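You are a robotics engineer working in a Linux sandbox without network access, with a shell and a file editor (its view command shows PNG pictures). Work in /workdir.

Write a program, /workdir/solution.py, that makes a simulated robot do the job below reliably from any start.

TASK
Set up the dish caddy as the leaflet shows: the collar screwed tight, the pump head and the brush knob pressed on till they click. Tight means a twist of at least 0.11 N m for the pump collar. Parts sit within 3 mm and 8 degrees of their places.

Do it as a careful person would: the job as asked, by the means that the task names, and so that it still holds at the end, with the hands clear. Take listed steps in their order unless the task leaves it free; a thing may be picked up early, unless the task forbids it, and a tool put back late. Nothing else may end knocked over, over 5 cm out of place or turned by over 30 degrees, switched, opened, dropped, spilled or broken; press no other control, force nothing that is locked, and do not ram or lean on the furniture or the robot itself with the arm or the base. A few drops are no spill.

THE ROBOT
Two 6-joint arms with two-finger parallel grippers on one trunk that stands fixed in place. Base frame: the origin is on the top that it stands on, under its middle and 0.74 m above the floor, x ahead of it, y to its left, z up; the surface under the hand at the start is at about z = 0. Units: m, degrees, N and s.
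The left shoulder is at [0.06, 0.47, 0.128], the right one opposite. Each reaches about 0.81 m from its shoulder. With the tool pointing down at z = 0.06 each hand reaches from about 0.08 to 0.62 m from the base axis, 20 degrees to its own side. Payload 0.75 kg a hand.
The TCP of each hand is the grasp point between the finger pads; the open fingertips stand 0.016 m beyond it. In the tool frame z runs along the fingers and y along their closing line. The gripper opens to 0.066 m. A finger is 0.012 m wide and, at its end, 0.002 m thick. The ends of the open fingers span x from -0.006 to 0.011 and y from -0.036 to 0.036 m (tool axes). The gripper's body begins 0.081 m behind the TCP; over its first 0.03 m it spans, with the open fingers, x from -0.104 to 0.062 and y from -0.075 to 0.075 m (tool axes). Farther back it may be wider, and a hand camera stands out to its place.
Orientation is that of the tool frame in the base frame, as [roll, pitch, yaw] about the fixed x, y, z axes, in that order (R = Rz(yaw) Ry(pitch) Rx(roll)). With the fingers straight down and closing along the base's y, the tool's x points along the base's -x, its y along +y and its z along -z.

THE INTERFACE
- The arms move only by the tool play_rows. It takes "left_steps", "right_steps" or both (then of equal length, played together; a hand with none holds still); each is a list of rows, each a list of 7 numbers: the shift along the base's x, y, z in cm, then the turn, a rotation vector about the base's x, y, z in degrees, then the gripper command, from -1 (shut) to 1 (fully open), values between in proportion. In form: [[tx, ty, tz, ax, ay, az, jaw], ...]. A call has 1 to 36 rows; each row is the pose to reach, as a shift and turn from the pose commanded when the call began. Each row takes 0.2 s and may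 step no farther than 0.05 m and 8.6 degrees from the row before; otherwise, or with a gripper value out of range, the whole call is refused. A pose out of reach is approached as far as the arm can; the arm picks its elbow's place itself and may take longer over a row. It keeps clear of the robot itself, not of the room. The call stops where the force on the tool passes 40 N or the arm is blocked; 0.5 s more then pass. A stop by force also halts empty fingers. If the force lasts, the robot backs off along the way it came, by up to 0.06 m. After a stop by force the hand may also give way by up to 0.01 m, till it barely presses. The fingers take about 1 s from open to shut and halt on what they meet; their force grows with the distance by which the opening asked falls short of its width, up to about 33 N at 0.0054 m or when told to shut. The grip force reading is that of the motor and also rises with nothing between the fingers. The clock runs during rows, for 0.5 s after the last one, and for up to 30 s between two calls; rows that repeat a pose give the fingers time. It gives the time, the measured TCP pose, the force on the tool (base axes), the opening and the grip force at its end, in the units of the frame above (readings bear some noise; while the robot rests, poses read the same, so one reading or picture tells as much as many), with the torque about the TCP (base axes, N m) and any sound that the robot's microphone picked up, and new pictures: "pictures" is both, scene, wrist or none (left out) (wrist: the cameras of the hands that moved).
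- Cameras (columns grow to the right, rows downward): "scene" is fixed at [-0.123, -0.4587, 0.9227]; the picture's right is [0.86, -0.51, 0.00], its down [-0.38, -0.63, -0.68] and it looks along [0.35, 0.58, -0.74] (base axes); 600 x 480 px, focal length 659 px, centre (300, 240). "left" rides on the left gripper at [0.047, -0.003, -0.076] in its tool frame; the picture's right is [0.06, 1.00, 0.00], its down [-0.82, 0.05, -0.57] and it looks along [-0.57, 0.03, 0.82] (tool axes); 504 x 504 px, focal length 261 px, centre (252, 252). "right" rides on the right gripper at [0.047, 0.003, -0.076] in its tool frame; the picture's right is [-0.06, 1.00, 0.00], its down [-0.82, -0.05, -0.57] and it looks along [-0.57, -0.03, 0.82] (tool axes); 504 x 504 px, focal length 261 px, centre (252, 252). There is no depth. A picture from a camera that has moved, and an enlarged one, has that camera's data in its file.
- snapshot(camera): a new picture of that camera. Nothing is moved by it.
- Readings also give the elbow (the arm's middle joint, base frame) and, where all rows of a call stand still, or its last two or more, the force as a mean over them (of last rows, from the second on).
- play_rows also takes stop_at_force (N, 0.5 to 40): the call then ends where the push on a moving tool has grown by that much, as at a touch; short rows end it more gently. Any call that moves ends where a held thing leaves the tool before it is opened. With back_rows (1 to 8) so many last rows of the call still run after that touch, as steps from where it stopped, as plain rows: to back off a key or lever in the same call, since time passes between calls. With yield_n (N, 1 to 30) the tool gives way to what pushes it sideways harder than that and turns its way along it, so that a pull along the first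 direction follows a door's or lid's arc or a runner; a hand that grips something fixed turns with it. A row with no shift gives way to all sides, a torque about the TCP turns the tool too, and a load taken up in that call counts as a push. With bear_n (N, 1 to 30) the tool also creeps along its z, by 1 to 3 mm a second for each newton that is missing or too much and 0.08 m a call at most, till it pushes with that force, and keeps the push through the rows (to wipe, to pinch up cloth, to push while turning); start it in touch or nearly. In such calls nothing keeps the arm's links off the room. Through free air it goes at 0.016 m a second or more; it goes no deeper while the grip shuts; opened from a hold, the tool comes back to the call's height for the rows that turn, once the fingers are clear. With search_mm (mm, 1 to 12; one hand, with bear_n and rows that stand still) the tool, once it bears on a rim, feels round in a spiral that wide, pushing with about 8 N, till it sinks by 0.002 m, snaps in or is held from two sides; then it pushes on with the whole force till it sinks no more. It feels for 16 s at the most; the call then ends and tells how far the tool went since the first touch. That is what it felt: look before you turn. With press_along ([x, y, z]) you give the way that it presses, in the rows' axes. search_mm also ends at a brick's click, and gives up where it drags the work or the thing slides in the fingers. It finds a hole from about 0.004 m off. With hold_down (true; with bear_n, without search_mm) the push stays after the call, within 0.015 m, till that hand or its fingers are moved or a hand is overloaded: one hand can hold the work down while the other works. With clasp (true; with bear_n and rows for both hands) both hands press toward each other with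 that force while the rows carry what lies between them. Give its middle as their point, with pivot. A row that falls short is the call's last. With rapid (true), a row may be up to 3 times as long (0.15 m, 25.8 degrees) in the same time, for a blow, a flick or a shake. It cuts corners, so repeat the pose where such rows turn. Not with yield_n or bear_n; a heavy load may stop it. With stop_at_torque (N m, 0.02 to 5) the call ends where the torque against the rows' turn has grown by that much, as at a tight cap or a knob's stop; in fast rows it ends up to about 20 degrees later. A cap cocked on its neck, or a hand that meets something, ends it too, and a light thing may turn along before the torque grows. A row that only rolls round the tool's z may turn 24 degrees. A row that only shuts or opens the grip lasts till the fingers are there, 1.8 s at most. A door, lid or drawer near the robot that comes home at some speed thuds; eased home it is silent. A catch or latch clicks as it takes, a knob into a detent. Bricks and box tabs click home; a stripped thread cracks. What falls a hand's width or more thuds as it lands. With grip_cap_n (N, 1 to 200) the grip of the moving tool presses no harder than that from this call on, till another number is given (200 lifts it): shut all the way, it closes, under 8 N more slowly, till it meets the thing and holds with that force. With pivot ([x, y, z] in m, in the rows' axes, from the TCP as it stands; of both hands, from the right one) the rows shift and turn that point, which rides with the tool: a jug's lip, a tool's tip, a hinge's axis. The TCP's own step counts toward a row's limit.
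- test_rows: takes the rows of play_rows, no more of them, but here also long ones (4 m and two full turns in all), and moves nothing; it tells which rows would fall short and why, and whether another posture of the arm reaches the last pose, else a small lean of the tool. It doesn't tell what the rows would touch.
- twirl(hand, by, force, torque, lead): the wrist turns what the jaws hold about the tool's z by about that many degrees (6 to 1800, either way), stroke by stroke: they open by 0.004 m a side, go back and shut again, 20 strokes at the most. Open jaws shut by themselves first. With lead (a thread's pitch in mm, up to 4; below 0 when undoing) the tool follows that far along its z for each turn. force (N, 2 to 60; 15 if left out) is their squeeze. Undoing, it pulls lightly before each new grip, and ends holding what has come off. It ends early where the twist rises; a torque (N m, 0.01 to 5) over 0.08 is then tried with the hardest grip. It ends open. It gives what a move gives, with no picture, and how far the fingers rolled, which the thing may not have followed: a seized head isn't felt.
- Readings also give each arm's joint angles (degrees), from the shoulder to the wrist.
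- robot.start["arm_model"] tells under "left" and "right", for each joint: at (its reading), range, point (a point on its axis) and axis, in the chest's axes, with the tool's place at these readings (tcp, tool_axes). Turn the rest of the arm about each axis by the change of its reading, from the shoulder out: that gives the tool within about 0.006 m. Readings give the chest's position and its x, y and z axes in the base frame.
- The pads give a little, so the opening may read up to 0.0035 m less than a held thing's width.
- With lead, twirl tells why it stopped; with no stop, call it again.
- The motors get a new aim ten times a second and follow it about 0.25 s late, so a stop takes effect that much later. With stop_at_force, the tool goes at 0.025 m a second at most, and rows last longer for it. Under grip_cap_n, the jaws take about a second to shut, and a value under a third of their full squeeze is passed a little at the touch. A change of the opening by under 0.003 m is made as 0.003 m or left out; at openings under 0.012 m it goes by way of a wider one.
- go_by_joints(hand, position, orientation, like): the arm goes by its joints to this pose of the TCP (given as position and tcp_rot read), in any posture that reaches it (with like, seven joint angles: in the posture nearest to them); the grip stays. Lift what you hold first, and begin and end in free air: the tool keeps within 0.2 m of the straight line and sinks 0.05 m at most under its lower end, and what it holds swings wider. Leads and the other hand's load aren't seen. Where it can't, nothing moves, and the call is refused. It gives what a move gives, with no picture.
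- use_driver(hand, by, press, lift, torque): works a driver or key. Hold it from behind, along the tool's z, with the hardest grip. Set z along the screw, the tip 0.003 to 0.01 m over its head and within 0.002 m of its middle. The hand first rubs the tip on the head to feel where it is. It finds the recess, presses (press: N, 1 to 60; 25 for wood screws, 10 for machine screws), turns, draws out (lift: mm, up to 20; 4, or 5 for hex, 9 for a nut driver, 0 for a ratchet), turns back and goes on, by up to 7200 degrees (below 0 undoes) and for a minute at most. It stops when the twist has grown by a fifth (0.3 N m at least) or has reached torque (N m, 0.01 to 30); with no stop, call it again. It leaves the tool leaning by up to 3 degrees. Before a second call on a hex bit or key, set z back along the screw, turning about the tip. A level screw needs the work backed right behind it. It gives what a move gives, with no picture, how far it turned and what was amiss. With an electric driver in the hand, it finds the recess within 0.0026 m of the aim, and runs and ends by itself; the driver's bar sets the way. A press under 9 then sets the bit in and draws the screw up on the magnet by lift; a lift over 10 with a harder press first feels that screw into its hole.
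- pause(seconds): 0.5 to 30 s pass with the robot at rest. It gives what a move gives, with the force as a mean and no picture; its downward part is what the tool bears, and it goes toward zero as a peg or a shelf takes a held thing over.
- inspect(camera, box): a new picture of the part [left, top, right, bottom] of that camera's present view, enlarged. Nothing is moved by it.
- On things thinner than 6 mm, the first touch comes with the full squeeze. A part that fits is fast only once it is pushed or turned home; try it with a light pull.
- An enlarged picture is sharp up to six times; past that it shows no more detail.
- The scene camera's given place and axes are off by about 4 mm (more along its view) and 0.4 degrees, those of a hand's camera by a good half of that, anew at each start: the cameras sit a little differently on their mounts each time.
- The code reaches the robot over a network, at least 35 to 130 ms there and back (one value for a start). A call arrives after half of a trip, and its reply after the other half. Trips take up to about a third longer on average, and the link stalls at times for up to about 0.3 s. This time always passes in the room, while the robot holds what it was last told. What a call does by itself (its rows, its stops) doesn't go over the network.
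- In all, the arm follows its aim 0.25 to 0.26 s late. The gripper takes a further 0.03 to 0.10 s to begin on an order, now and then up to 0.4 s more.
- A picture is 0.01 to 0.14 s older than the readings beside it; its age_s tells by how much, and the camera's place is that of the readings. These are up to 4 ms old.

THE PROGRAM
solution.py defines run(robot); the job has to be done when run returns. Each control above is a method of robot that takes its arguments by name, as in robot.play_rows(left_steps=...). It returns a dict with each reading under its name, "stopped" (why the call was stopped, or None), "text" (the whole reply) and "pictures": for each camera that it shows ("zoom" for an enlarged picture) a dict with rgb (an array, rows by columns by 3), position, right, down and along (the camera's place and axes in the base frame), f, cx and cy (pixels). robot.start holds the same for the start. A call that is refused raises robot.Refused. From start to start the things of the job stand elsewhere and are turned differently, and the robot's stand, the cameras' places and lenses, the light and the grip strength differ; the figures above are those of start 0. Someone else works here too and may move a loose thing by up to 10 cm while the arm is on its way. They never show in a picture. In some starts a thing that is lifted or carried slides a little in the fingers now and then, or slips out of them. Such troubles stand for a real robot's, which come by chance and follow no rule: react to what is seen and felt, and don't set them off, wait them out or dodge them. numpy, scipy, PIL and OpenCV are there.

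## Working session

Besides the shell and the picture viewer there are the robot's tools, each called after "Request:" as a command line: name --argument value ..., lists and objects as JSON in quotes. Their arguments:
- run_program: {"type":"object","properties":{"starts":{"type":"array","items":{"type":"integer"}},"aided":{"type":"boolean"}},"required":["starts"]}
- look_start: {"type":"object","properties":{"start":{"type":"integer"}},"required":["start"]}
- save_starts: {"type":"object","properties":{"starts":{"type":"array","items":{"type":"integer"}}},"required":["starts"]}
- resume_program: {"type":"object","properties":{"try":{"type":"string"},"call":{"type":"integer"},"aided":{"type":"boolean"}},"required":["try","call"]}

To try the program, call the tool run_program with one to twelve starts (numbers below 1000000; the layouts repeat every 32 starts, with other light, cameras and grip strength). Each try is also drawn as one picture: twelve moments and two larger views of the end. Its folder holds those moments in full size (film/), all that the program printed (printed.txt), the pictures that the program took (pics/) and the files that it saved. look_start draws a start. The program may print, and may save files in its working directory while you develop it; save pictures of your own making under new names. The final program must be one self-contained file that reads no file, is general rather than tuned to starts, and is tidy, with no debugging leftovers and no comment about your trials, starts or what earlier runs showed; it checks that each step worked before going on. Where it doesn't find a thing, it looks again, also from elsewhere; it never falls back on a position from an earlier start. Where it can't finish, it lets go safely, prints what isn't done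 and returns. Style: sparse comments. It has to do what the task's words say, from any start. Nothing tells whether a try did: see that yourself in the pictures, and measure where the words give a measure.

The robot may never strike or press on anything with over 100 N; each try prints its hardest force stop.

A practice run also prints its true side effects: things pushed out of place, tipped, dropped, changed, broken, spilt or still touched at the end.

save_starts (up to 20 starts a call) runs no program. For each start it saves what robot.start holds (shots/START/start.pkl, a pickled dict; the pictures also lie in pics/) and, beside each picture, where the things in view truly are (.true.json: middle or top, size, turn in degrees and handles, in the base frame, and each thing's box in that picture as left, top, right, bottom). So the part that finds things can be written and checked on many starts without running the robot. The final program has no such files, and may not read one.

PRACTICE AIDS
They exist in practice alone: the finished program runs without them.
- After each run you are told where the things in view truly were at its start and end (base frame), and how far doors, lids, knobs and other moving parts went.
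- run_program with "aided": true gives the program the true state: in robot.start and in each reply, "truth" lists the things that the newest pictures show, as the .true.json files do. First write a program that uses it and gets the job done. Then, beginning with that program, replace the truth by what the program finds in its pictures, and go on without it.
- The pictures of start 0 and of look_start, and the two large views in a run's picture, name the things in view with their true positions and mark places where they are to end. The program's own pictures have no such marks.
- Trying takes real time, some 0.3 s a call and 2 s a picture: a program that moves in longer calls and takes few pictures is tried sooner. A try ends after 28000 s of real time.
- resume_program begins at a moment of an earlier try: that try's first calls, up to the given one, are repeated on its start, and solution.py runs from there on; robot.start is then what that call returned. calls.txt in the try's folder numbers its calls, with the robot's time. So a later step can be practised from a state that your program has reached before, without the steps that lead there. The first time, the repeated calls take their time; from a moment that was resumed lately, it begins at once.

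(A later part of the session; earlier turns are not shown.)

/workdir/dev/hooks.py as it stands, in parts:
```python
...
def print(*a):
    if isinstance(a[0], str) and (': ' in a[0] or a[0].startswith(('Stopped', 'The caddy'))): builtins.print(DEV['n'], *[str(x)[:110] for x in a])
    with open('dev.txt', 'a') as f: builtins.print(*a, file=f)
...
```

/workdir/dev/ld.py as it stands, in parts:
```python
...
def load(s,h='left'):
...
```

```bash
cd /workdir; cat src/g_scene.py; cat dev/hooks.py; cat dev/ed.py dev/lg.sh
```

```text
from f_plan import *  #dev


# ------------------------------------------------------------------- scene

WORK_AREA = (0.24, 0.2), (0.3, 0.4)
SURVEY = ((-10, 0.16, 0.3, -10), (-20, 0.19, 0.36, 0), (-40, 0.16, 0.3, -10),
          (-60, 0.39, 0.3, -10), (-60, 0.43, 0.3, 10), (-80, 0.35, 0.3, -10))
SECOND_SURVEY = ((-75, 0.3, 0.22, 0, 90), (-70, 0.45, 0.2, 10, -90), (-55, 0.47, 0.2, 20, 90),
                 (-45, 0.4, 0.22, 0, 150), (-25, 0.33, 0.22, 0, -120), (0, 0.28, 0.22, 0, 100))
HAND_PLAY = spread(0.8, 0.8, 0.2, 0.2)
ON_TABLE = spread(2, 0.3, 0.05, 2)
ON_SEAT = spread(0.3, 0.15, 0.4, 0.4)
LOOSE = spread(1.5, 1.5, 1.5, 1.5)
DOUBTFUL, CONVINCING = 0.3, 0.45


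def levelled(T):
    return pose((*T[:2, 3], 0), yaw=yaw_of(T))


def find_leaflets(views):
    """The leaflets show as long steps from the table's grey up to white."""
    cell, span = 0.002, 210
    cells = grid((0.5, 0.05), (0.1, 0.6), cell, 0.0)
    rises, counts = 0.0, 0.5
    for view in views:
        pixels = view.pixels(cells)
        seen = view.shows(pixels) & (np.linalg.norm(cells - view.camera.world()[:3, 3], axis=2) < view.range)
        light, both = view.colours(pixels)[..., 2], seen[:, 4:] & seen[:, :-4]
        rises = rises + np.clip(light[:, 4:] - light[:, :-4], -0.1, 0.35) * (light[:, :-4] > -0.6) * both
        counts = counts + both
    score, found = ndimage.uniform_filter1d(rises / counts, span, axis=0), []
    while score.max() > 0.03:
        row = score.max(axis=1).argmax()
        column = np.argmax(score[row] > 0.7 * score[row].max())
        found.append(leaflet_fixture(*cells[row, column + 3, :2]))
        score[max(row - span, 0):row + span] = 0
    return found


class Scene:
    """Where the things are, as far as the pictures have shown."""

    def __init__(self, robot):
        self.left, self.right = self.arms = Arm(robot, "left"), Arm(robot, "right")
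        self.fixtures = robot_fixtures(self.arms)
        self.things = {}
        self.robot = robot  #dev

    def obstacles(self, *but):
        return self.fixtures + [thing for thing in self.things.values() if not set(but) & set(thing.chain())]

    def picture(self, arm):
        arm.play([arm.aim], pictures="wrist")
        return View(arm.reply["pictures"][arm.side], Frame(arm.mount, arm.hand), arm.width)

    def go(self, arm, target, floor=0.15):
        stations = route(arm, target, self.obstacles(arm.held), floor)
        arm.hand.T = np.eye(4)
        arm.travel(*stations)

    def view_from(self, arm, target):
        self.go(arm, target, 0.17)
        return self.picture(arm)

    def station(self, arm, bearing, radius, height, lean, roll=0):
        """A tool pose by its bearing from the shoulder; the right arm's is mirrored."""
        above = pose(arm.shoulder * (1, 1, 0), yaw=bearing * DEG * np.sign(arm.shoulder[1]))
        return above @ pose((radius, 0, height), turn((0, -lean * DEG, 0))) @ DOWN @ pose(yaw=roll * DEG)

    def overhead(self, arm, point, height, roll):
        """A pose over the point, or as near to that as reach and the obstacles allow."""
        x, y = point[:2] - arm.shoulder[:2]
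        for inward in np.arange(0, 0.2, 0.02):
            T = self.station(arm, np.arctan2(y, x) / DEG * np.sign(arm.shoulder[1]), np.hypot(x, y) - inward,
                             height, 150 * inward, roll)
            if arm.allows(arm.joints(T)) and clearance(T[None], OPEN, self.obstacles(arm.held), arm.held)[0] > 0.025:
                return T
        raise Trouble("no place to look from")

    def park(self, arm):
        self.go(arm, self.station(arm, 0, 0.27, 0.3, 0), 0.27)

    def measure_mount(self, arm):
        pictures = []
        for opening in (0.012, 0.035, OPEN):
            arm.grip(opening, pictures="wrist")
            pictures.append((arm.reply["pictures"][arm.side], arm.width))
        arm.mount = find_mount(pictures, inv(arm.links(arm.q)[-1]) @ placement(pictures[-1][0]))

    def candidates(self, name, views, centre, half):
        """Supposed places of a thing with their marks, the best first."""
        stencil, found, known = STANDING[name], [], self.things.get(name)
        riders = [thing for thing in self.things.values() if known in thing.chain()[1:]]
        others = [thing for thing in self.things.values() if known not in thing.chain()]
        for view in views:
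            for T in stencil.search(view, centre, half):
                thing = Thing(name, T)
                load = [Thing(rider.name, inv(known.world()) @ rider.world(), thing) for rider in riders]
                mark, seen = judge(view, thing, stencil, others + load)
                found.append((mark * min(1.0, 0.25 + seen), thing, view))
        return sorted(found, key=lambda entry: -entry[0])

    def sightings(self, view, things):
        pairs = [(thing, visible_edges(view, thing, self.things.values())) for thing in things]
        return [(view, thing, edges) for thing, edges in pairs if len(edges) > 8]

    def anchor(self, view, thing):
        """Set a view's hand so that the thing shows where it is known to be."""
        hand = view.camera.parent
        for mark, seen, _ in self.candidates(thing.name, [view], thing.T[:2, 3], (0.06, 0.06)):
            spin = wrap(yaw_of(seen.T) - yaw_of(thing.T), 2 * np.pi / (thing.part.symmetry or 360))
            if mark > 0.2 and abs(spin) < 20 * DEG:
                shown = seen.T @ pose(yaw=yaw_of(thing.T) + spin - yaw_of(seen.T))
                hand.T = inv(hand.parent.world()) @ thing.T @ inv(shown) @ hand.world()
                match, = refine(self.sightings(view, [thing]), {hand: (hand.T, spread(10, 10, 3, 3))}, (6, 4, 3, 2))
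                if match.support() > 0.5 * len(match.weight) > 30:
                    return match
        hand.T = np.eye(4)
        return None

    def priors(self, arm, views, things):
        priors = {arm: (np.zeros(18), arm.ERROR_SPREAD)}
        priors.update({view.camera.parent: (np.eye(4), HAND_PLAY / 2) for view in views})
        priors.update({thing: (levelled(thing.T), spread(30, 0.01, 0.01, 10)) for thing in things})
        return priors

    def gauge(self, arm, views, thing, free=()):
        """Calibrate the arm on a thing, as seen in these views."""
        used, matches = [], []
        for view in views:
            match = self.anchor(view, thing)
            if match:
                used.append(view)
                matches.append(match)
                solve(matches, self.priors(arm, used, free), 30, 2)
                solve(matches, self.priors(arm, used, free), 1.5, 2)
        dev_note("gauged", len(used), "of", len(views))  #dev
        if len(used) < 2:
            arm.error = np.zeros(18)
            raise Trouble(f"the {thing.name} doesn't show well enough")

    def survey(self, stations):
        arm, self.things = self.left, {}
        self.park(self.right)
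        self.go(arm, self.station(arm, *SURVEY[0]), 0.27)
        self.measure_mount(arm)
        views = [self.view_from(arm, self.station(arm, *place)) for place in stations]
        found = self.candidates("caddy", views, *WORK_AREA)
        if not found:
            raise Trouble("the caddy isn't in sight")
        _, caddy, first = found[0]
        caddy.T, self.things["caddy"] = levelled(caddy.T), caddy
        views.sort(key=lambda view: view is not first)
        views += [self.view_from(arm, self.overhead(arm, caddy.T[:3, 3], height, roll))
                  for height, roll in ((0.22, -120), (0.19, 100))]
        self.gauge(arm, views, caddy, [caddy])
        self.identify([name for name in PARTS if name not in ("caddy", "pump")], views, *WORK_AREA)
        standing = [thing for thing in self.things.values() if not thing.parent]
        sightings = [entry for view in views for entry in self.sightings(view, standing)]
        refine(sightings, self.priors(arm, views, standing), (5, 4, 3, 2, 2))
        self.fixtures = robot_fixtures(self.arms) + find_leaflets(views)

    def identify(self, names, views, centre, half):
        """Give each name the place that most views agree on, and no place to two things."""
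        ranked, wanted = [], set(names)
        for name in names:
            for mark, thing, _ in self.candidates(name, views, centre, half)[:5]:
                marks = [(mark, 1.0)] + [self.opinion(view, thing) for view in views if
                                         np.linalg.norm(view.camera.world()[:3, 3] - thing.T[:3, 3]) < view.range]
                marks, seen = np.array(marks).T
                ranked.append(((mark + marks @ seen / seen.sum()) / 2, thing))
        for mark, thing in sorted(ranked, key=lambda entry: -entry[0]):
            taken = any(other.shape.distance(apply(inv(other.world()), thing.T[:3, 3] + (0, 0, 0.01))) < 0.012
                        for other in self.things.values() if other.chain()[-1] in self.standing(wanted))
            if thing.name in wanted and not taken and mark > DOUBTFUL:
                wanted.remove(thing.name)
                self.enter(thing)
                dev_note("found", thing.name, round(100 * mark), thing.T[:2, 3] / MM)  #dev
        return not wanted

    def standing(self, but=()):
        return [thing for thing in self.things.values() if not thing.parent and thing.name not in but]

    def enter(self, found):
        thing = self.things.setdefault(found.name, found)
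        thing.attach(None)
        thing.T = levelled(found.T)
        if thing.name == "holder" and "pump" not in self.things:
            self.things["pump"] = Thing("pump", IN_HOLDER, thing)

    def opinion(self, view, thing):
        trial, known = Thing(thing.name, thing.T), self.things.get(thing.name)
        others = [other for other in self.things.values() if known not in other.chain()]
        mark, seen = judge(view, trial, STANDING[thing.name], others)
        if thing.name in ("holder", "brush") and "pump" not in self.things:
            pump, shown = judge(view, Thing("pump", trial.T @ IN_HOLDER), STANDING["pump"], [trial])
            if shown:
                mark += (pump - 0.3) * (0.6 if thing.name == "holder" else -0.6)
        return mark, seen

    def find(self, name):
        """Look for a thing round its last place, then all over the table."""
        arm, views = self.left, []
        if name in self.things:
            place = self.things[name].world()[:3, 3]
            for roll in (-90, 90):
                views.append(self.view_from(arm, self.overhead(arm, place, 0.19 + 0.1 * bool(arm.held), roll)))
            if self.identify([name], views, place[:2], (0.13, 0.13)):
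                return
        for stations in (SURVEY, SECOND_SURVEY):
            views += [self.view_from(arm, self.station(arm, *place)) for place in stations]
            if self.identify([name], views, *WORK_AREA):
                return
        raise Trouble(f"the {name} isn't in sight")

    def belief(self, thing):
        """The pose that a thing is expected in, and how far it may be from that."""
        if thing.home is not None:
            return thing.home, ON_SEAT
        if thing.parent or tilt_of(thing.T) > 3 * DEG:
            return thing.T, LOOSE
        return levelled(thing.T), ON_TABLE

    def look(self, arm):
        """Take a picture and fit the hand and the things in it; returns the view and the things' marks."""
        view = self.picture(arm)
        if arm.has_lost_hold():
            raise Trouble(f"the {arm.held.name} slipped out")
        if arm.held:
            arm.held.squeeze(arm.width)
        return view, self.fit(arm, view)

    def fit(self, arm, view):
        near = [thing for thing in self.things.values()
                if np.linalg.norm(thing.world()[:2, 3] - arm.hand.world()[:2, 3]) < 0.18]
        sightings = self.sightings(view, near)
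        before = {thing: thing.T for _, thing, _ in sightings}
        priors = {arm.hand: (np.eye(4), HAND_PLAY), **{thing: self.belief(thing) for thing in before}}
        refine(sightings, priors, (8, 6, 4, 3))
        sightings = self.sightings(view, before)
        matches = refine(sightings, priors, (2, 2))
        marks = {thing: match.support() / edges[:, 6].sum() for match, (_, thing, edges) in zip(matches, sightings)}
        for thing, T in before.items():
            if marks.get(thing, 0) < DOUBTFUL:
                thing.T = T
        dev_look(self, arm, view, marks)  #dev
        return marks

    def refit(self, view, thing, starts, freedom=2 * LOOSE):
        """Fit a thing and its riders from each of these poses in its parent; keep the best and return its mark."""
        thing.T, tried = starts[0], []
        sightings = self.sightings(view, [other for other in self.things.values() if thing in other.chain()])
        if not sightings:
            return 0.0
        for T in starts:
            thing.T = T
            matches = refine(sightings, {thing: (T, freedom)}, (6, 4, 2))
            mark = sum(match.support() for match in matches) / sum(edges[:, 6].sum() for *_, edges in sightings)
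            tried.append((mark - 0.05 * bool(tried), thing.T))
        mark, T = max(tried, key=lambda entry: entry[0])
        thing.T = T if mark > DOUBTFUL else starts[0]
        return mark
import pickle, time, traceback
np.set_printoptions(precision=1, suppress=True, linewidth=200)
import builtins
def print(*a):
    if isinstance(a[0], str) and (': ' in a[0] or a[0].startswith(('Stopped', 'The caddy'))): builtins.print(DEV['n'], *[str(x)[:110] for x in a])
    with open('dev.txt', 'a') as f: builtins.print(*a, file=f)
DEV = dict(calls=[], looks=[], n=0, states={})
DEV_JOB = []
TRUE_NAME = {'stoneware caddy':'caddy','amber soap bottle':'bottle','soap pump':'pump','drip cup':'cup','pot brush':'brush','sponge basket':'basket','dry orange sponge':'sponge','pump collar':'collar','pump head':'head','brush knob':'knob','wooden pump holder':'holder'}
def dev_strip(r):
    r = dict(r)
    r['pictures'] = {k: {a: b for a, b in p.items() if a != 'rgb'} for k, p in r.get('pictures', {}).items()}
    return r
class DevRobot:
    def __init__(s, robot):
        s.r, s.start, s.Refused = robot, robot.start, robot.Refused
        DEV['calls'].append(('start', {}, dev_strip(robot.start)))
    def __getattr__(s, name):
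        def call(**kw):
            if DEV_JOB: DEV['states'][DEV['n']] = dev_state(DEV_JOB[0])
            DEV['n'] += 1
            r = getattr(s.r, name)(**kw)
            DEV['calls'].append((name, kw, dev_strip(r)))
            if r.get('stopped'): print(DEV['n'], 'STOPPED', r['stopped'][:200])
            for k in r:
                if 'sound' in k or 'heard' in k: print(DEV['n'], 'SOUND', k, r[k])
            return r
        return call
def dev_wrap(robot): return DevRobot(robot)
def dev_note(*a): print(DEV['n'], *[round(x, 1) if isinstance(x, float) else x for x in a if x is not None])
def dev_sound(arm): return None
def dev_truth(reply):
    out = {}
    for t in reply.get('truth', []):
        if t['name'] in TRUE_NAME: out[TRUE_NAME[t['name']]] = t
    return out
def dev_look(job, arm, view, marks):
    tr = dev_truth(arm.reply)
    DEV['looks'].append(dict(n=DEV['n'], side=arm.side, cam=view.camera.world(), mount=arm.mount, hand=arm.hand.world(), res=arm.hand.T, width=arm.width, held=arm.held and arm.held.name, things={n: t.world() for n, t in job.things.items()}, marks={t.name: m for t, m in marks.items()}, truth=tr, q=arm.q, error=arm.error))
    o = ''
    if arm.held and arm.held.name in tr and 'caddy' in tr and job.things['caddy'] in marks and arm.held.name != 'head':
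        h, c = arm.held, job.things['caddy']
        est = apply(h.world(), np.array([0, 0, tr[h.name]['size'][2] / 2])) - c.world()[:3, 3]
        o = f"held err {(est - tr[h.name]['centre'] + (*tr['caddy']['centre'][:2], 0)) / MM} tilt {tilt_of(h.world()) / DEG:.1f}/{tr[h.name]['tilt']}"
    print(DEV['n'], 'look', ' '.join(f'{t.name}:{m:.2f}' for t, m in marks.items()), untwist(arm.hand.T) / spread(1, 1, 1, 1), o)
def dev_survey(job):
    tr = dev_truth(job.robot.start)
    print('error', job.left.error / np.r_[[DEG] * 6, spread(1, 1, 1, 1), spread(1, 1, 1, 1)], 'cpu', round(time.process_time()))
    print('leaflets', [f.T[:2, 3] / MM for f in job.fixtures[3:]])
    print(' '.join(f"{n}{(t.world()[:2, 3] - tr[n]['centre'][:2]) / MM}" for n, t in job.things.items() if n in tr))
def dev_save(job):
    DEV['states'][DEV['n']] = dev_state(job)
    print('cpu', round(time.process_time()), 'calls', DEV['n'], 'time', job.left.reply['time_s'])
    pickle.dump(DEV, open('log.pkl', 'wb'))
def dev_finish(job, arm, step):
    pass

def dev_state(job):
    def pn(t): return None if t.parent is None else getattr(t.parent, 'name', 'hand')
    arms = [dict(error=a.error, sag=a.sag, aim=a.aim, opening=a.opening, mount=a.mount, res=a.hand.T, held=a.held and a.held.name, hold=a.hold) for a in job.arms]
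    return dict(arms=arms, things={n: (t.T, pn(t)) for n, t in job.things.items()}, homes={n: t.home for n, t in job.things.items()}, extra=dict(done=list(job.done), turned=job.turned), fix=[f.T for f in job.fixtures])
def dev_restore(robot):
    import base64
    start, st, n = pickle.loads(base64.b64decode(RESUME))
    robot = dev_wrap(robot); now = robot.start; robot.start = {**start, **now}; DEV['n'] = n
    job = Job(robot); DEV_JOB.append(job)
    job.things = {n: Thing(n, T) for n, (T, p) in st['things'].items()}
    for n, (T, p) in st['things'].items(): job.things[n].parent = job.things.get(p)
    for k, v in st['extra'].items(): setattr(job, k, v)
    job.fixtures += [leaflet_fixture(T[0, 3] - .0965, T[1, 3]) for T in st['fix'][3:]]
    for n, h in st.get('homes', {}).items(): job.things[n].home = h
    for a, d in zip(job.arms, st['arms']):
        a.error, a.sag, a.aim, a.opening, a.mount, a.hand.T = (d[k] for k in ('error', 'sag', 'aim', 'opening', 'mount', 'res'))
        a.held = job.things.get(d['held']); a.hold = d.get('hold'); a.read(robot.start)
    return job
def brief(r, names):
    tr = dev_truth(r)
    return ' '.join(f"{n}:{np.array(tr[n]['centre']) * 1e3},{tr[n]['yaw']:.0f},t{tr[n]['tilt']}" for n in names if n in tr)
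def sub(f,a,b):
    f='/workdir/'+f;s=open(f).read(); assert s.count(a)==1,(f,a,s.count(a)); open(f,'w').write(s.replace(a,b))
#!/bin/bash
# lg.sh RUN FROM TO
awk -v a=$2 -v b=$3 '{n=($1+0>0)?$1:n} n>=a && n<=b' /workdir/runs/$1/dev.txt | sed -E 's/  +/ /g; s/\[ /[/g; s/ \]/]/g; s/-0\.([] ])/0\1/g; s/([0-9])\.([] ])/\1\2/g; s/:0\./:/g' | awk '/ turn /{printf "%s:%s ", $3,$4; next} {print}' | cut -c1-${4:-150}
```

```bash
cd /workdir; sed -n 1,290p src/h_job.py
```

```text
from g_scene import *  #dev


# --------------------------------------------------------------------- job

class Step:
    """One step of the leaflet; lengths in mm.

    The part goes to seat (x, z) on its base and passes a rim at each of the heights in gates;
    below the height inside it is safe to let go. It is gripped across width with the
    fingertips at height tip, at one of yaws, and the grip may read less by give.
    A loose part has room to lie off centre on its seat.
    """

    def __init__(self, name, base, seat, gates, inside, tip, width, force,
                 yaws=range(0, 360, 15), lean=36, give=4, clicks=False, loose=False):
        self.name, self.base, self.seat = name, base, pose((seat[0] * MM, 0, seat[1] * MM))
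        self.gates, self.inside = np.array(gates) * MM, inside * MM
        self.tip, self.width, self.give, self.force = tip * MM, width * MM, give * MM, force
        self.yaws, self.lean, self.clicks, self.loose = np.array(yaws) * DEG, lean * DEG, clicks, loose
        self.wide, self.ajar = min(self.width + 0.024, OPEN), self.width + 0.007
        self.hover = SHAPES[name].height - self.tip + 0.03


STEPS = (
    Step("bottle", "caddy", (-64, 6), [28], 10, 58, 50, 33, (0, 90, 180, 270)),
    Step("pump", "bottle", (0, 13), [90], 8, 95, 12, 25, lean=24),
    Step("collar", "pump", (0, 86), [34, 10], 4, 3, 32.5, 25, lean=18),
    Step("head", "pump", (0, 110.5), [10], 7.5, 3, 21, 60, (70, 90, 110, 250, 270, 290), lean=18, clicks=True),
    Step("cup", "caddy", (4, 20), [14], 6, 16, 54, 15, lean=24),
    Step("brush", "cup", (0, 3), [23], 10, 25, 44, 20, lean=24, loose=True),
    Step("knob", "brush", (0, 36.5), [9], 6, 5, 34, 60, lean=18, clicks=True),
    Step("basket", "caddy", (68, 6), [28], 12, 32, 38, 15, (90, 270)),
    Step("sponge", "basket", (0, 3), [43], 15, 48, 28, 6, (90, 270), give=20, loose=True),
)
STEP_OF = {step.name: step for step in STEPS}
LEANS = np.arange(-36, 37, 6) * DEG
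NUDGES = np.array([(0, 0, 0), (0, 0, 0), (1.2, 0, 0), (-1.2, 0, 0), (0, 1.2, 0), (0, -1.2, 0)]) * MM
PITCH, THREAD = 3.3 * MM, 730 * DEG
FIRM, TIGHT = 0.17, 0.27  # readings in N m, which include the wrist's own friction
EASY = 3.5


def on_seat(seat, T):
    """The seat's pose, turned about its axis as T is."""
    return seat @ pose(yaw=yaw_of(inv(seat) @ T))


class Seat(Frame):
    """Where a part is to go: on a base, or on the table."""

    def __init__(self, T, base=None, gates=(0.0,), inside=0.0035):
        super().__init__(T, base)
        self.gates, self.inside = gates, inside


class Plan:
    """A grasp in the part's frame, and the turn of the part on its seat that goes with it."""

    def __init__(self, cost, grasp, spin):
        self.cost, self.grasp, self.spin = cost, grasp, spin


class Job(Scene):

    def __init__(self, robot):
        super().__init__(robot)
        self.done, self.turned = [], 0.0

    def seat(self, step):
        base, T = self.things[step.base], step.seat
        if step.name == "head":
            T = T @ pose(yaw=yaw_of(self.things["caddy"].world()) - yaw_of(base.world()))
        return Seat(T, base, step.gates, step.inside)

    def lift_for(self, thing):
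        if not thing.parent:
            return 0.015
        return thing.parent.world()[2, 3] + thing.parent.shape.height - thing.world()[2, 3] + 0.008

    def plan(self, arm, step, seat):
        thing, obstacles = self.things[step.name], self.obstacles(self.things[step.name])
        leans = LEANS[np.abs(LEANS) < step.lean + DEG] if seat.parent else LEANS
        grasps = np.array([grasp_pose(step.tip, yaw, lean) for yaw in step.yaws for lean in leans])
        taking, giving = thing.world() @ grasps, seat.world() @ grasps
        take = posture_costs(arm, [(taking, step.wide), (back(taking, step.hover / 2), step.wide),
                                   (back(taking, step.hover), step.wide),
                                   (up(taking, self.lift_for(thing)), step.width)], obstacles)
        give = posture_costs(arm, [(giving, step.ajar), (back(giving, step.hover), step.ajar),
                                   (up(giving, seat.gates[0] + 0.016), step.width)], obstacles)
        shape = len(step.yaws), len(leans)
        cost = take.reshape(shape)[:, None] + give.reshape(shape) + (leans / (24 * DEG)) ** 2
        turns = step.yaws[:, None] - step.yaws
        if thing.part.symmetry:
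            cost[np.abs(wrap(turns, 2 * np.pi / thing.part.symmetry)) > DEG] = np.inf
        i, j, k = np.unravel_index(cost.argmin(), cost.shape)
        plan = Plan(cost.min(), grasps[i * shape[1] + k], -turns[i, j])
        plan.info = np.round([cost.min(), step.yaws[i] / DEG, step.yaws[j] / DEG, leans[k] / DEG], 1)  #dev
        return plan

    def spots(self, arm, thing):
        """Free places on the table that this arm and the left one reach well, the nearest first."""
        cells = grid((0.26, 0.22), (0.14, 0.26), 0.02, 0.0).reshape(-1, 3)
        room = np.min([other.shape.distance(apply(inv(other.world()), cells + (0, 0, 0.01)))
                       for other in self.obstacles(thing)], axis=0) - thing.shape.radius
        reaches = np.array([np.hypot(*(cells - each.shoulder)[:, :2].T) for each in (arm, self.left)])
        cost = (np.linalg.norm(cells - thing.world()[:3, 3], axis=1) - 3 * room.clip(max=0.06)
                + 4 * (reaches - 0.48).clip(0).sum(axis=0) + 4 * (0.25 - reaches[1]).clip(0))
        cost[room < 0.02], spots = np.inf, []
        while len(spots) < 4 and np.isfinite(cost.min()):
            cell = cells[cost.argmin()]
            cost[np.linalg.norm(cells - cell, axis=1) < 0.06] = np.inf
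            spots.append(cell)
        return spots

    def relays(self, step):
        """Ways to set the part down nearer first, each as (cost, arm, seat)."""
        thing = self.things[step.name]
        for arm in self.arms:
            for spot in self.spots(arm, thing):
                bearing = np.arctan2(*(spot - self.left.shoulder)[1::-1])
                for yaw in (0, 45, 90, 135) if thing.part.symmetry == 2 else (0, 180):
                    seat = Seat(pose(spot, yaw=bearing + yaw * DEG))
                    first = self.plan(arm, step, seat)
                    if np.isfinite(first.cost):
                        place, thing.T = thing.T, seat.T @ pose(yaw=first.spin)
                        second = self.plan(self.left, step, self.seat(step))
                        thing.T = place
                        yield first.cost / 2 + second.cost + (2 if arm is self.right else 1), arm, seat

    def bring_nearer(self, step):
        thing, direct = self.things[step.name], self.plan(self.left, step, self.seat(step))
        if direct.cost < EASY or thing.parent:
            return
        cost, arm, seat = min(self.relays(step), key=lambda relay: relay[0], default=(np.inf, None, None))
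        dev_note("relay?", direct.cost, cost, arm and arm.side, seat and seat.T[:2, 3] / MM)  #dev
        if cost >= direct.cost:
            return
        if arm is self.right:
            self.park(self.left)
            self.prepare(arm, thing)
        self.put(arm, step, seat, self.pick(arm, step, seat))
        self.release(arm, step, seat)
        if arm is self.right:
            self.park(arm)

    def prepare(self, arm, thing):
        """Calibrate the second arm on the thing that it is to fetch."""
        if arm.mount is None:
            self.measure_mount(arm)
        arm.error = np.zeros(18)
        self.gauge(arm, [self.view_from(arm, self.overhead(arm, thing.T[:3, 3], 0.17, roll))
                         for roll in (-100, 0, 100)], thing)

    def sight(self, arm, thing):
        """Look at a thing, and at what it stands on; returns whether that is still where it was."""
        view, marks = self.look(arm)
        root = thing.chain()[-1]
        if max(marks.get(thing, 0), marks.get(root, 0)) > CONVINCING + 0.1:
            return view, True
        was = root.T
        if root.parent is None and self.identify([root.name], [view], was[:2, 3], (0.12, 0.12)):
            marks = self.fit(arm, view)
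            if max(marks.get(thing, 0), marks.get(root, 0)) > CONVINCING:
                return view, np.linalg.norm(root.T[:3, 3] - was[:3, 3]) < 0.012
        root.T = was
        self.search_for(root.name)
        return view, False

    def search_for(self, name):
        if self.right.mount is not None:
            self.park(self.right)
        self.find(name)

    def pick(self, arm, step, seat):
        thing = self.things[step.name]
        arm.opening = step.wide
        for _ in range(3):
            plan = self.plan(arm, step, seat)
            dev_note("plan", step.name, plan.info)  #dev
            if not np.isfinite(plan.cost):
                raise Trouble("there is no way to grip it")
            self.go(arm, back(thing.world() @ plan.grasp, step.hover), 0.08)
            if self.sight(arm, thing)[1]:
                break
            if arm is self.right:
                raise Trouble("it has been moved")
        else:
            raise Trouble("it doesn't show clearly")
        target = thing.world() @ plan.grasp
        arm.move(back(target, step.hover - 0.02), within=1.5 * MM)
        arm.move(target, within=MM)
        self.close(arm, step)
        lift = self.lift_for(thing)
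        thing.attach(arm.hand)
        arm.held, arm.hold = thing, step.width - step.give - MM
        thing.T = pose((0, -self.grip_offset(thing, plan), 0)) @ thing.T
        self.look(arm)
        dev_note("in hand", untwist(plan.grasp @ thing.T) / spread(1, 1, 1, 1))  #dev
        arm.move(up(arm.hand.world(), lift))
        return plan.spin

    @staticmethod
    def close(arm, step):
        arm.relax()
        arm.grip(0, grip_cap_n=step.force)
        arm.grip(0)
        dev_note("gripped", arm.width / MM, arm.reply[arm.side + "_grasp_force"])  #dev
        if not -step.give < arm.width - step.width < 0.003:
            raise Trouble("the grip missed it")

    @staticmethod
    def grip_offset(thing, plan):
        """How far the gripped point was off the middle between the fingers."""
        return apply(thing.T, apply(plan.grasp, PAD))[1]

    def check_slide(self, arm, view):
        """Find the held part again, wherever it has slid to between the fingers."""
        about = pose(PAD)
        for swings in ((0, -8, 8), (0, -16, 16, -26, 26, -38, 38)):
            slides = sorted(itertools.product((0, -4, 4), (0, -4, 4, 8), swings), key=np.linalg.norm)
            starts = [about @ pose((x * MM, 0, z * MM), turn((0, a * DEG, 0))) @ inv(about) @ arm.held.T
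                      for x, z, a in slides]
            mark = self.refit(view, arm.held, starts)
            if mark > CONVINCING:
                break
        dev_note("slide", round(100 * mark), untwist(arm.held.T @ inv(starts[0])) / spread(1, 1, 1, 1))  #dev

    def over(self, arm, seat, height, nudge=0.0):
        """The tool pose that has the held part this far above the seat."""
        thing = arm.held
        spin = yaw_of(inv(seat.world()) @ thing.world())
        if thing.part.symmetry:
            spin -= wrap(spin, 2 * np.pi / thing.part.symmetry)
        return seat.world() @ pose(np.add((0, 0, height), nudge), yaw=spin) @ inv(thing.T)

    def height_over(self, arm, seat):
        return (inv(seat.world()) @ arm.held.world())[2, 3]

    def line_up(self, arm, seat, height, nudge):
        for _ in range(4):
            target, foot = self.over(arm, seat, height, nudge), arm.held.T[:3, 3]
            arm.move(target, within=0.6 * MM, point=foot)
            self.look(arm)
            off = arm.miss(self.over(arm, seat, height, nudge), arm.held.T[:3, 3])
            dev_note("offer", height / MM, off / MM)  #dev
            if np.hypot(*off[:2]) < 0.9 * MM:
                return

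    def lower(self, arm, seat, gate, end, nudge):
        """Feel the way down through a gate; returns the height that the part has come to."""
        aim = reached = self.height_over(arm, seat)
        while aim > (end if end > 0 else -0.009) and not arm.clicked:
            lag = reached - aim
            if lag > (0.002 if reached < 0.002 else 0.004):
                break
            free = lag < 0.002 and aim < gate - 0.002
            aim = max(aim - 0.01, end) if free and aim > end + 0.003 else min(aim - 0.003, gate - 0.001)
            arm.follow(arm.line(self.over(arm, seat, aim, nudge), 0.006))
            reached = self.height_over(arm, seat)
            dev_note("down", aim / MM, arm.miss(self.over(arm, seat, aim), arm.held.T[:3, 3]) / MM, np.array(arm.reply[arm.side + "_force"]))  #dev
        return reached

    def put(self, arm, step, seat, spin):
        """Carry the held part over its seat and let it down until it rests there."""
        thing, top = arm.held, seat.gates[0]
        for _ in range(3):
            self.go(arm, seat.world() @ pose((0, 0, top + 0.014), yaw=spin) @ inv(thing.T), 0.03)
            view, in_place = self.sight(arm, seat.parent) if seat.parent else (self.look(arm)[0], True)
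            if in_place:
                break
        else:
            raise Trouble(f"the {seat.parent.name} doesn't show clearly")
        self.check_slide(arm, view)
        arm.clicked = False
        for nudge in NUDGES:
            for gate, end in zip(seat.gates, [*(np.array(seat.gates[1:]) + 0.006), 0.0]):
                self.line_up(arm, seat, gate + 0.004, nudge)
                reached = self.lower(arm, seat, gate, end, nudge)
                if reached > end + 0.0035:
                    break
            self.check_slide(arm, self.look(arm)[0])
            dev_note("rests at", reached / MM, self.height_over(arm, seat) / MM)  #dev
            if arm.clicked or max(reached, self.height_over(arm, seat) - MM) < seat.inside:
                return
            arm.move(up(arm.hand.world(), top + 0.006 - self.height_over(arm, seat)))
        raise Trouble("it doesn't go in")

    def press(self, arm, target, deepest):
        """Push straight down past a pose until the part under the hand clicks."""
```

```bash
cd /workdir; sed -n 291,540p src/h_job.py
```

```text
        nudge = np.zeros(3)
        for depth in np.arange(0.004, deepest, 0.002):
            if arm.clicked or arm.push > 32:
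                break
            arm.follow(arm.line(shifted(target, nudge - (0, 0, depth)), 0.006))
            nudge[:2] -= 0.6 * arm.miss(target)[:2]
            dev_note("press", depth / MM, arm.miss(target) / MM, np.array(arm.reply[arm.side + "_force"]))  #dev

    def press_on_top(self, arm, thing):
        """Press a part home with the shut fingertips."""
        grasps = np.array([grasp_pose(thing.shape.height, yaw * DEG, 0) for yaw in range(0, 360, 30)])
        poses = thing.world() @ grasps
        cost = posture_costs(arm, [(poses, 0.0), (up(poses, 0.03), 0.0)], self.obstacles(thing))
        arm.opening = 0.03
        self.go(arm, up(poses[cost.argmin()], 0.03), 0.03)
        if not self.sight(arm, thing)[1]:
            raise Trouble("the caddy has been moved")
        target = thing.world() @ grasps[cost.argmin()]
        arm.grip(0.002, grip_cap_n=200)
        arm.move(up(target, 0.005), within=0.8 * MM)
        arm.clicked = False
        self.press(arm, target, 0.018)
        arm.move(up(target, 0.04))
        arm.grip(0.03)

    def release(self, arm, step, seat):
        thing = arm.held
        arm.relax()
        thing.attach(seat.parent)
        thing.T = on_seat(seat.T, thing.T) if seat.parent else levelled(thing.T)
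        arm.held = None
        self.withdraw(arm, step)

    def withdraw(self, arm, step):
        """Open as wide as there is room for, and draw back with the part midway between the fingers."""
        thing, here = self.things[step.name], arm.hand.world()
        openings = np.linspace(step.ajar, min(step.width + 0.032, OPEN), 7)
        gaps = np.array([clearance(np.array([here, back(here, step.hover / 2)]), opening,
                                   self.obstacles(thing)).min() for opening in openings])
        arm.grip(openings[gaps >= min(gaps[0] - 0.5 * MM, 0.003)].max(), grip_cap_n=200)
        aside = apply(inv(arm.hand.world()) @ thing.world(), np.array([0, 0, step.tip]))[1]
        dev_note("opened", arm.width / MM, "aside", aside / MM)  #dev
        centred = arm.hand.world() @ pose((0, aside, 0))
        if abs(aside) > 0.25 * (arm.opening - step.width):
            arm.move(centred)
        arm.move(back(centred, step.hover))

    def centre(self, arm, step):
        """Bring a loose part, or the one under the held part, to the middle of its seat."""
        base = self.things[step.base]
        if self.is_loose(base):
            base.T = base.home = on_seat(STEP_OF[base.name].seat, base.T)
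        if step.loose or self.is_loose(base):
            self.line_up(arm, Seat(base.T @ step.seat, base.parent), 0.5 * MM, 0.0)

    @staticmethod
    def is_loose(thing):
        return thing.name in STEP_OF and STEP_OF[thing.name].loose

    def settle(self, view, thing):
        """Fit a part within the play that its seat gives it; returns its mark."""
        if not self.is_loose(thing):
            return self.refit(view, thing, [thing.home], spread(0.5, 0.3, 0.7, 1.5))
        middle = on_seat(STEP_OF[thing.name].seat, thing.home)
        starts = [middle @ pose((x * MM, y * MM, 0)) for x in (0, -2, 2) for y in (0, -2, 2)]
        mark = self.refit(view, thing, starts, spread(1.2, 0.3, 0.5, 2))
        thing.home = up(levelled(thing.T), middle[2, 3])
        return mark

    def sits(self, arm, thing, home):
        """Whether a new picture shows the thing down on its seat rather than above it."""
        thing.T = thing.home = home
        view = self.look(arm)[0]
        if self.is_loose(thing.parent):
            self.settle(view, thing.parent)
        raised = self.refit(view, thing, [up(home, z * MM) for z in (5, 10, 16, 28)], LOOSE)
        higher = thing.T
        seated = self.settle(view, thing)
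        dev_note("sits?", thing.name, round(100 * seated), round(100 * raised), untwist(inv(home) @ thing.T) / spread(1, 1, 1, 1))  #dev
        if seated > max(CONVINCING, raised - 0.15):
            thing.T = thing.home = on_seat(thing.home, thing.T)
            return True
        thing.T, thing.home = higher if raised > CONVINCING else home, None
        return False

    def confirm(self, arm, thing, home):
        if self.sits(arm, thing, home):
            return
        height = max(0.17, (thing.parent.world() @ home)[2, 3] + 0.1)
        for roll in (-90, 90):
            self.go(arm, self.overhead(arm, thing.parent.world()[:3, 3], height, roll))
            if self.sits(arm, thing, home):
                return
        raise Trouble("it doesn't sit right")

    def wrench(self, arm, roll, sink=0.0):
        """The tool pose that grips the collar with the wrist rolled to that angle."""
        place = (self.things["pump"].world() @ STEP_OF["collar"].seat)[:3, 3]
        T = pose(place - (0, 0, sink)) @ grasp_pose(-0.004, 0, 0, PAD * (0, 1, 1))
        return T @ pose(yaw=roll - arm.joints(T @ inv(arm.hand.T))[5])

    def roll(self, arm, end, sink=0.0):
        rolls = np.linspace(arm.q[5], end, int(abs(end - arm.q[5]) / (6 * DEG)) + 2)[1:]
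        arm.follow([arm.joints(self.wrench(arm, roll, sink) @ inv(arm.hand.T)) for roll in rolls])

    def sweep(self, arm, opening):
        """The longest run of wrist angles that is free round the collar."""
        rolls = np.arange(-156, 157, 12) * DEG
        poses = np.array([self.wrench(arm, roll) for roll in rolls])
        clear = clearance(poses, opening, self.obstacles(self.things["collar"], self.things["pump"])) > 0.003
        runs, _ = ndimage.label(clear & arm.allows(arm.joints(poses)))
        rolls = rolls[runs == np.bincount(runs, runs > 0).argmax()]
        if len(rolls) < 4 or not runs.any():
            raise Trouble("there is no room to turn it")
        return rolls[0], rolls[-1]

    def stroke(self, arm, first, last):
        """Turn the gripped collar on, in small steps near the thread's end; returns whether it is tight."""
        roll, firm = first, 0
        while roll < last or firm:
            by = 3 * DEG if firm else 6 * DEG if self.turned > THREAD - 75 * DEG else 24 * DEG
            roll, self.turned = roll + by, self.turned + by
            self.roll(arm, roll, MM + PITCH * (roll - first) / (2 * np.pi))
            dev_note("turn", round(self.turned / DEG), round(100 * arm.twist), arm.push, arm.miss(self.wrench(arm, roll)) / MM)  #dev
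            firm = firm + 1 if arm.twist > FIRM else 0
            if arm.twist > TIGHT or firm > 3:
                return True
        return False

    def screw(self, arm, step):
        collar, opening = self.things["collar"], step.width + 0.012
        first, last = self.sweep(arm, opening)
        arm.opening = opening
        self.go(arm, back(self.wrench(arm, first), 0.05), 0.03)
        while self.turned < 2 * THREAD:
            if not self.sight(arm, collar)[1]:
                raise Trouble("the caddy has been moved")
            arm.move(self.wrench(arm, first), within=0.6 * MM)
            self.close(arm, step)
            tight = self.stroke(arm, first, last - 12 * DEG)
            arm.grip(opening, grip_cap_n=200)
            collar.T = collar.home = up(step.seat, -PITCH * min(self.turned, THREAD) / (2 * np.pi))
            if tight:
                arm.move(back(arm.hand.world(), 0.05))
                return self.confirm(arm, collar, up(step.seat, -PITCH * THREAD / (2 * np.pi)))
            self.roll(arm, first)
        raise Trouble("it doesn't come tight")

    def do(self, step):
        arm = self.left
        if step.name not in self.things:
            self.find("holder" if step.name == "pump" else step.name)
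        thing = self.things[step.name]
        if thing.home is None or thing.parent is not self.things[step.base]:
            self.bring_nearer(step)
            seat = self.seat(step)
            self.put(arm, step, seat, self.pick(arm, step, seat))
            if step.clicks:
                self.press(arm, self.over(arm, seat, 0.0), 0.011)
            if arm.clicked or not step.clicks:
                self.centre(arm, step)
            self.release(arm, step, seat)
            self.confirm(arm, thing, thing.T)
        if step.name == "collar":
            self.screw(arm, step)
        if step.clicks and not arm.clicked:
            self.press_on_top(arm, thing)
            self.confirm(arm, thing, thing.home)
            if not arm.clicked:
                raise Trouble("it doesn't click")

    def let_go(self, arm, step):
        """Get the hand empty and clear after a trouble."""
        thing = arm.held
        if thing:
            arm.grip(0)
        if arm.has_lost_hold():
            thing.attach(None)
            thing.T, arm.held = levelled(thing.T), None
        if arm.held:
            arm.move(up(arm.hand.world(), 0.01))
            if thing.name == "pump":
                seat = Seat(IN_HOLDER, self.things["holder"], [0.038])
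            else:
                seat = Seat(pose(self.spots(arm, thing)[0], yaw=yaw_of(thing.world())))
            self.put(arm, step, seat, yaw_of(inv(seat.world()) @ thing.world()))
            self.release(arm, step, seat)
        else:
            arm.grip(max(arm.width + 0.007, step.ajar), grip_cap_n=200)
            arm.move(back(arm.hand.world(), 0.03))

    def attempt(self, step):
        try:
            self.do(step)
            self.done.append(step.name)
        except Trouble as trouble:
            print(f"{step.name}: {trouble}")
            for arm in self.arms:
                if arm.held or arm.hand.world()[2, 3] < 0.27:
                    self.let_go(arm, step)
            self.park(self.right)

    def left_to_do(self):
        return [step for step in STEPS if step.name not in self.done]

    def work(self):
        tries = dict.fromkeys(STEPS, 0)
        while self.left_to_do():
            step = self.left_to_do()[0]
            tries[step] += 1
            if tries[step] > 6:
                raise Trouble(f"the {step.name} could not be fitted")
            self.attempt(step)
            for each in STEPS:
                if each.loose and each.name in self.done:
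                    thing = self.things[each.name]
                    off = np.linalg.norm((thing.T - each.seat)[:2, 3])
                    dev_note("off centre", each.name, off / MM)  #dev
                    if off > (1.7 if tries[each] < 3 else 2.5) * MM:
                        print(f"{each.name}: it is off centre")
                        self.done.remove(each.name)
                        thing.home = None


def run(robot):
    robot = dev_wrap(robot)  #dev
    job = Job(robot)
    DEV_JOB.append(job)  #dev
    try:
        job.survey(SURVEY)
        dev_survey(job)  #dev
        job.work()
    except Trouble as trouble:
        print("Stopped:", trouble)
    job.park(job.left)
    missing = [step.name for step in job.left_to_do()]
    print("Not done: " + ", ".join(missing) if missing else "The caddy is set up.")
    dev_save(job)  #dev
```

```bash
cd /workdir; python3 - <<'E'
import pickle,numpy as np
for s in range(32):
    d=pickle.load(open(f'shots/{s}/start.pkl','rb'))
    print(s, d['left_position'], d['left_joint angles'], '|', d['right_position'], d['right_joint angles'])
d=pickle.load(open('shots/7/start.pkl','rb'))
print(d['arm_model']['right'])
E
sh dev/lg.sh 019_start103 0 30; ls runs | tail -20
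```

```text
0 [0.3506, 0.4079, 0.2605] [12.1, -11.3, 0.0, 96.2, -0.1, 95.5, 12.0] | [0.396, -0.4699, 0.2044] [0.0, -3.8, 0.0, 99.1, -0.1, 85.4, 0.1]
1 [0.3903, 0.4404, 0.2865] [5.2, -4.0, 0.0, 83.5, -0.1, 101.1, 5.1] | [0.3957, -0.4697, 0.2046] [0.1, -3.9, 0.0, 99.1, 0.0, 85.5, 0.0]
2 [0.3019, 0.2904, 0.3381] [36.6, -7.2, 0.0, 76.8, 0.0, 110.8, 36.5] | [0.2897, -0.0096, 0.2196] [63.5, 38.2, 0.0, 33.8, 0.0, 108.9, 63.4]
3 [0.2921, 0.4394, 0.3271] [7.6, -20.3, 0.0, 91.5, -0.1, 109.2, 7.4] | [0.3957, -0.4701, 0.2046] [0.0, -3.9, 0.0, 99.1, -0.1, 85.4, -0.2]
4 [0.2836, 0.3907, 0.2677] [19.6, -22.3, 0.0, 104.8, -0.1, 98.0, 19.5] | [0.3958, -0.4694, 0.2044] [0.0, -3.9, 0.0, 99.1, 0.1, 85.4, 0.1]
5 [0.3706, 0.4053, 0.2694] [11.8, -7.3, 0.0, 90.4, -0.1, 97.4, 11.7] | [0.3962, -0.4696, 0.2045] [0.1, -3.9, 0.0, 99.0, 0.0, 85.4, 0.1]
6 [0.3032, 0.289, 0.3215] [36.7, -7.8, 0.0, 80.8, -0.1, 107.6, 36.6] | [0.2901, 0.005, 0.2202] [64.1, 48.0, 0.0, 15.3, 0.1, 117.5, 64.0]
7 [0.2961, 0.3427, 0.3225] [28.4, -14.4, 0.0, 87.1, 0.0, 107.7, 28.3] | [0.3959, -0.47, 0.2044] [0.0, -3.8, 0.0, 99.0, 0.0, 85.4, -0.2]
8 [0.3313, 0.401, 0.2938] [14.2, -13.5, 0.0, 92.0, 0.0, 102.0, 14.1] | [0.3955, -0.471, 0.2047] [-0.1, -3.9, 0.0, 99.1, -0.1, 85.4, -0.2]
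9 [0.3234, 0.4191, 0.3047] [11.0, -15.3, 0.0, 91.6, -0.1, 104.2, 10.9] | [0.3962, -0.4696, 0.205] [0.1, -3.9, 0.0, 99.0, 0.0, 85.4, -0.2]
10 [0.3539, 0.3892, 0.2893] [15.3, -8.9, 0.0, 88.3, 0.1, 101.3, 15.2] | [0.2899, -0.0045, 0.2193] [63.7, 40.5, 0.0, 29.7, 0.1, 110.7, 63.6]
11 [0.3474, 0.4217, 0.3239] [9.5, -10.0, 0.0, 82.6, 0.2, 107.8, 9.4] | [0.3961, -0.4702, 0.2053] [0.0, -3.9, 0.0, 99.0, -0.1, 85.4, -0.3]
12 [0.3185, 0.3486, 0.2752] [25.2, -13.1, 0.0, 95.2, -0.1, 98.3, 25.1] | [0.2902, 0.0015, 0.2196] [64.0, 44.1, 0.0, 22.8, 0.0, 113.9, 63.9]
13 [0.2893, 0.4289, 0.3286] [10.2, -20.5, 0.0, 91.3, -0.1, 109.6, 10.2] | [0.396, -0.4693, 0.2052] [0.0, -4.0, 0.0, 99.0, 0.2, 85.4, 0.0]
14 [0.3586, 0.4087, 0.2932] [11.7, -8.9, 0.0, 87.5, -0.1, 101.9, 11.6] | [0.2899, 0.0055, 0.2194] [64.2, 47.9, 0.0, 15.6, 0.1, 117.3, 64.1]
15 [0.307, 0.4697, 0.2515] [0.1, -20.8, 0.0, 106.7, -0.1, 94.6, -0.2] | [0.3958, -0.4692, 0.2047] [0.1, -3.9, 0.0, 99.1, 0.1, 85.4, -0.2]
16 [0.3041, 0.3543, 0.2776] [25.4, -15.8, 0.0, 97.3, -0.1, 99.0, 25.3] | [0.2902, 0.0041, 0.2195] [64.1, 46.7, 0.0, 18.0, 0.1, 116.2, 64.0]
17 [0.3097, 0.4069, 0.2734] [14.3, -18.3, 0.0, 100.4, -0.1, 98.5, 14.2] | [0.2903, 0.0037, 0.2195] [64.0, 45.6, 0.0, 20.1, 0.0, 115.1, 63.9]
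18 [0.4162, 0.3964, 0.2224] [11.7, 1.1, 0.0, 89.7, -0.1, 89.7, 11.6] | [0.3959, -0.4698, 0.2047] [0.1, -3.9, 0.0, 99.0, -0.1, 85.4, -0.2]
19 [0.3096, 0.4607, 0.321] [2.1, -17.9, 0.0, 90.7, 0.0, 107.6, 2.2] | [0.396, -0.4701, 0.2048] [0.1, -3.9, 0.0, 99.0, -0.1, 85.4, 0.1]
20 [0.3505, 0.3675, 0.2762] [19.5, -8.8, 0.0, 90.7, -0.1, 98.6, 19.4] | [0.3526, -0.0371, 0.2199] [55.9, 42.5, 0.0, 25.9, 0.0, 112.5, 55.8]
21 [0.2921, 0.3477, 0.2764] [27.8, -17.5, 0.0, 99.0, 0.1, 98.8, 27.7] | [0.396, -0.4698, 0.2045] [0.0, -3.9, 0.0, 99.1, 0.0, 85.4, -0.3]
22 [0.3046, 0.3374, 0.3227] [28.4, -12.6, 0.0, 85.4, 0.0, 107.6, 28.4] | [0.3957, -0.47, 0.2041] [0.1, -3.8, 0.0, 99.1, -0.1, 85.4, -0.1]
23 [0.3188, 0.4825, 0.2835] [-2.7, -17.7, 0.0, 97.8, -0.1, 100.4, -2.6] | [0.396, -0.4695, 0.2051] [0.0, -3.9, 0.0, 99.0, 0.1, 85.5, 0.1]
24 [0.2625, 0.3764, 0.2995] [24.6, -23.9, 0.0, 99.9, 0.2, 104.3, 24.6] | [0.396, -0.4693, 0.2041] [0.1, -3.8, 0.0, 99.1, 0.1, 85.4, -0.2]
25 [0.3279, 0.3808, 0.3086] [18.4, -12.4, 0.0, 88.0, -0.1, 105.0, 18.4] | [0.3961, -0.4698, 0.2051] [0.0, -3.9, 0.0, 99.0, 0.0, 85.4, -0.4]
26 [0.3158, 0.4107, 0.2634] [13.0, -17.6, 0.0, 101.7, 0.1, 96.5, 13.0] | [0.3957, -0.4692, 0.2043] [0.0, -3.9, 0.0, 99.1, 0.1, 85.4, 0.0]
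27 [0.2972, 0.435, 0.3207] [8.4, -19.7, 0.0, 92.3, 0.0, 107.8, 8.3] | [0.3959, -0.4706, 0.2041] [0.0, -3.9, 0.0, 99.1, -0.1, 85.4, -0.2]
28 [0.3108, 0.4178, 0.3517] [11.8, -14.5, 0.0, 81.3, -0.1, 113.8, 11.8] | [0.396, -0.4701, 0.2044] [0.1, -3.9, 0.0, 99.1, -0.1, 85.4, -0.2]
29 [0.3159, 0.4836, 0.2749] [-3.0, -18.6, 0.0, 100.3, -0.1, 98.7, -2.9] | [0.3959, -0.4699, 0.2053] [0.0, -4.0, 0.0, 99.0, 0.0, 85.4, 0.0]
30 [0.2963, 0.4369, 0.2793] [8.0, -21.8, 0.0, 102.1, -0.1, 100.0, 7.9] | [0.3959, -0.47, 0.2046] [0.0, -3.9, 0.0, 99.0, 0.0, 85.4, -0.2]
31 [0.3154, 0.3966, 0.2722] [16.1, -16.9, 0.0, 99.4, -0.1, 98.0, 16.1] | [0.3958, -0.4693, 0.2044] [0.1, -3.8, 0.0, 99.1, 0.0, 85.5, 0.2]
{'at': [0.01, -3.84, 0.0, 99.05, -0.02, 85.43, -0.18], 'range': [[-175.0, 175.0], [-104.0, 70.0], [0.0, 0.0], [2.0, 178.0], [-175.0, 175.0], [-105.0, 126.0], [-175.0, 175.0]], 'point': [[0.06, -0.47, -0.048], [0.06, -0.47, 0.0], [0.06, -0.47, 0.0], [0.0993, -0.47, 0.3033], [0.2985, -0.47, 0.2852], [0.3981, -0.4699, 0.2761], [0.3969, -0.47, 0.1714]], 'axis': [[0.0, 0.0, 1.0], [-0.0002, 1.0, 0.0], [0.0, 0.0, 0.0], [-0.0002, 1.0, 0.0], [0.9959, 0.0002, -0.0908], [-0.0002, 1.0, -0.0004], [-0.0112, -0.0004, -0.9999]], 'slides': [False, False, False, False, False, False, False], 'tcp': [0.3959, -0.47, 0.0764], 'tool_axes': [[-0.9999, -0.0026, 0.0104], [-0.0026, 1.0, -0.0004], [-0.0104, -0.0004, -0.9999]]}
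1 STOPPED stopped in row 34 (right hand): the arm was blocked; the commanded pose is now the measured one
Stopped: stopped in row 34 (right hand): the arm was blocked; the commanded pose is now the measured one
Not done: bottle, pump, collar, head, cup, brush, knob, basket, sponge
cpu 1 calls 2 time 10.5
016_start108
018_start101
018_start102
018_start103
018_start104
018_start108
018_start128
019_start103
019_start105
019_start106
019_start107
019_start109
019_start110
019_start111
019_start112
019_start113
019_start114
019_start115
019_start116
020_start110
```

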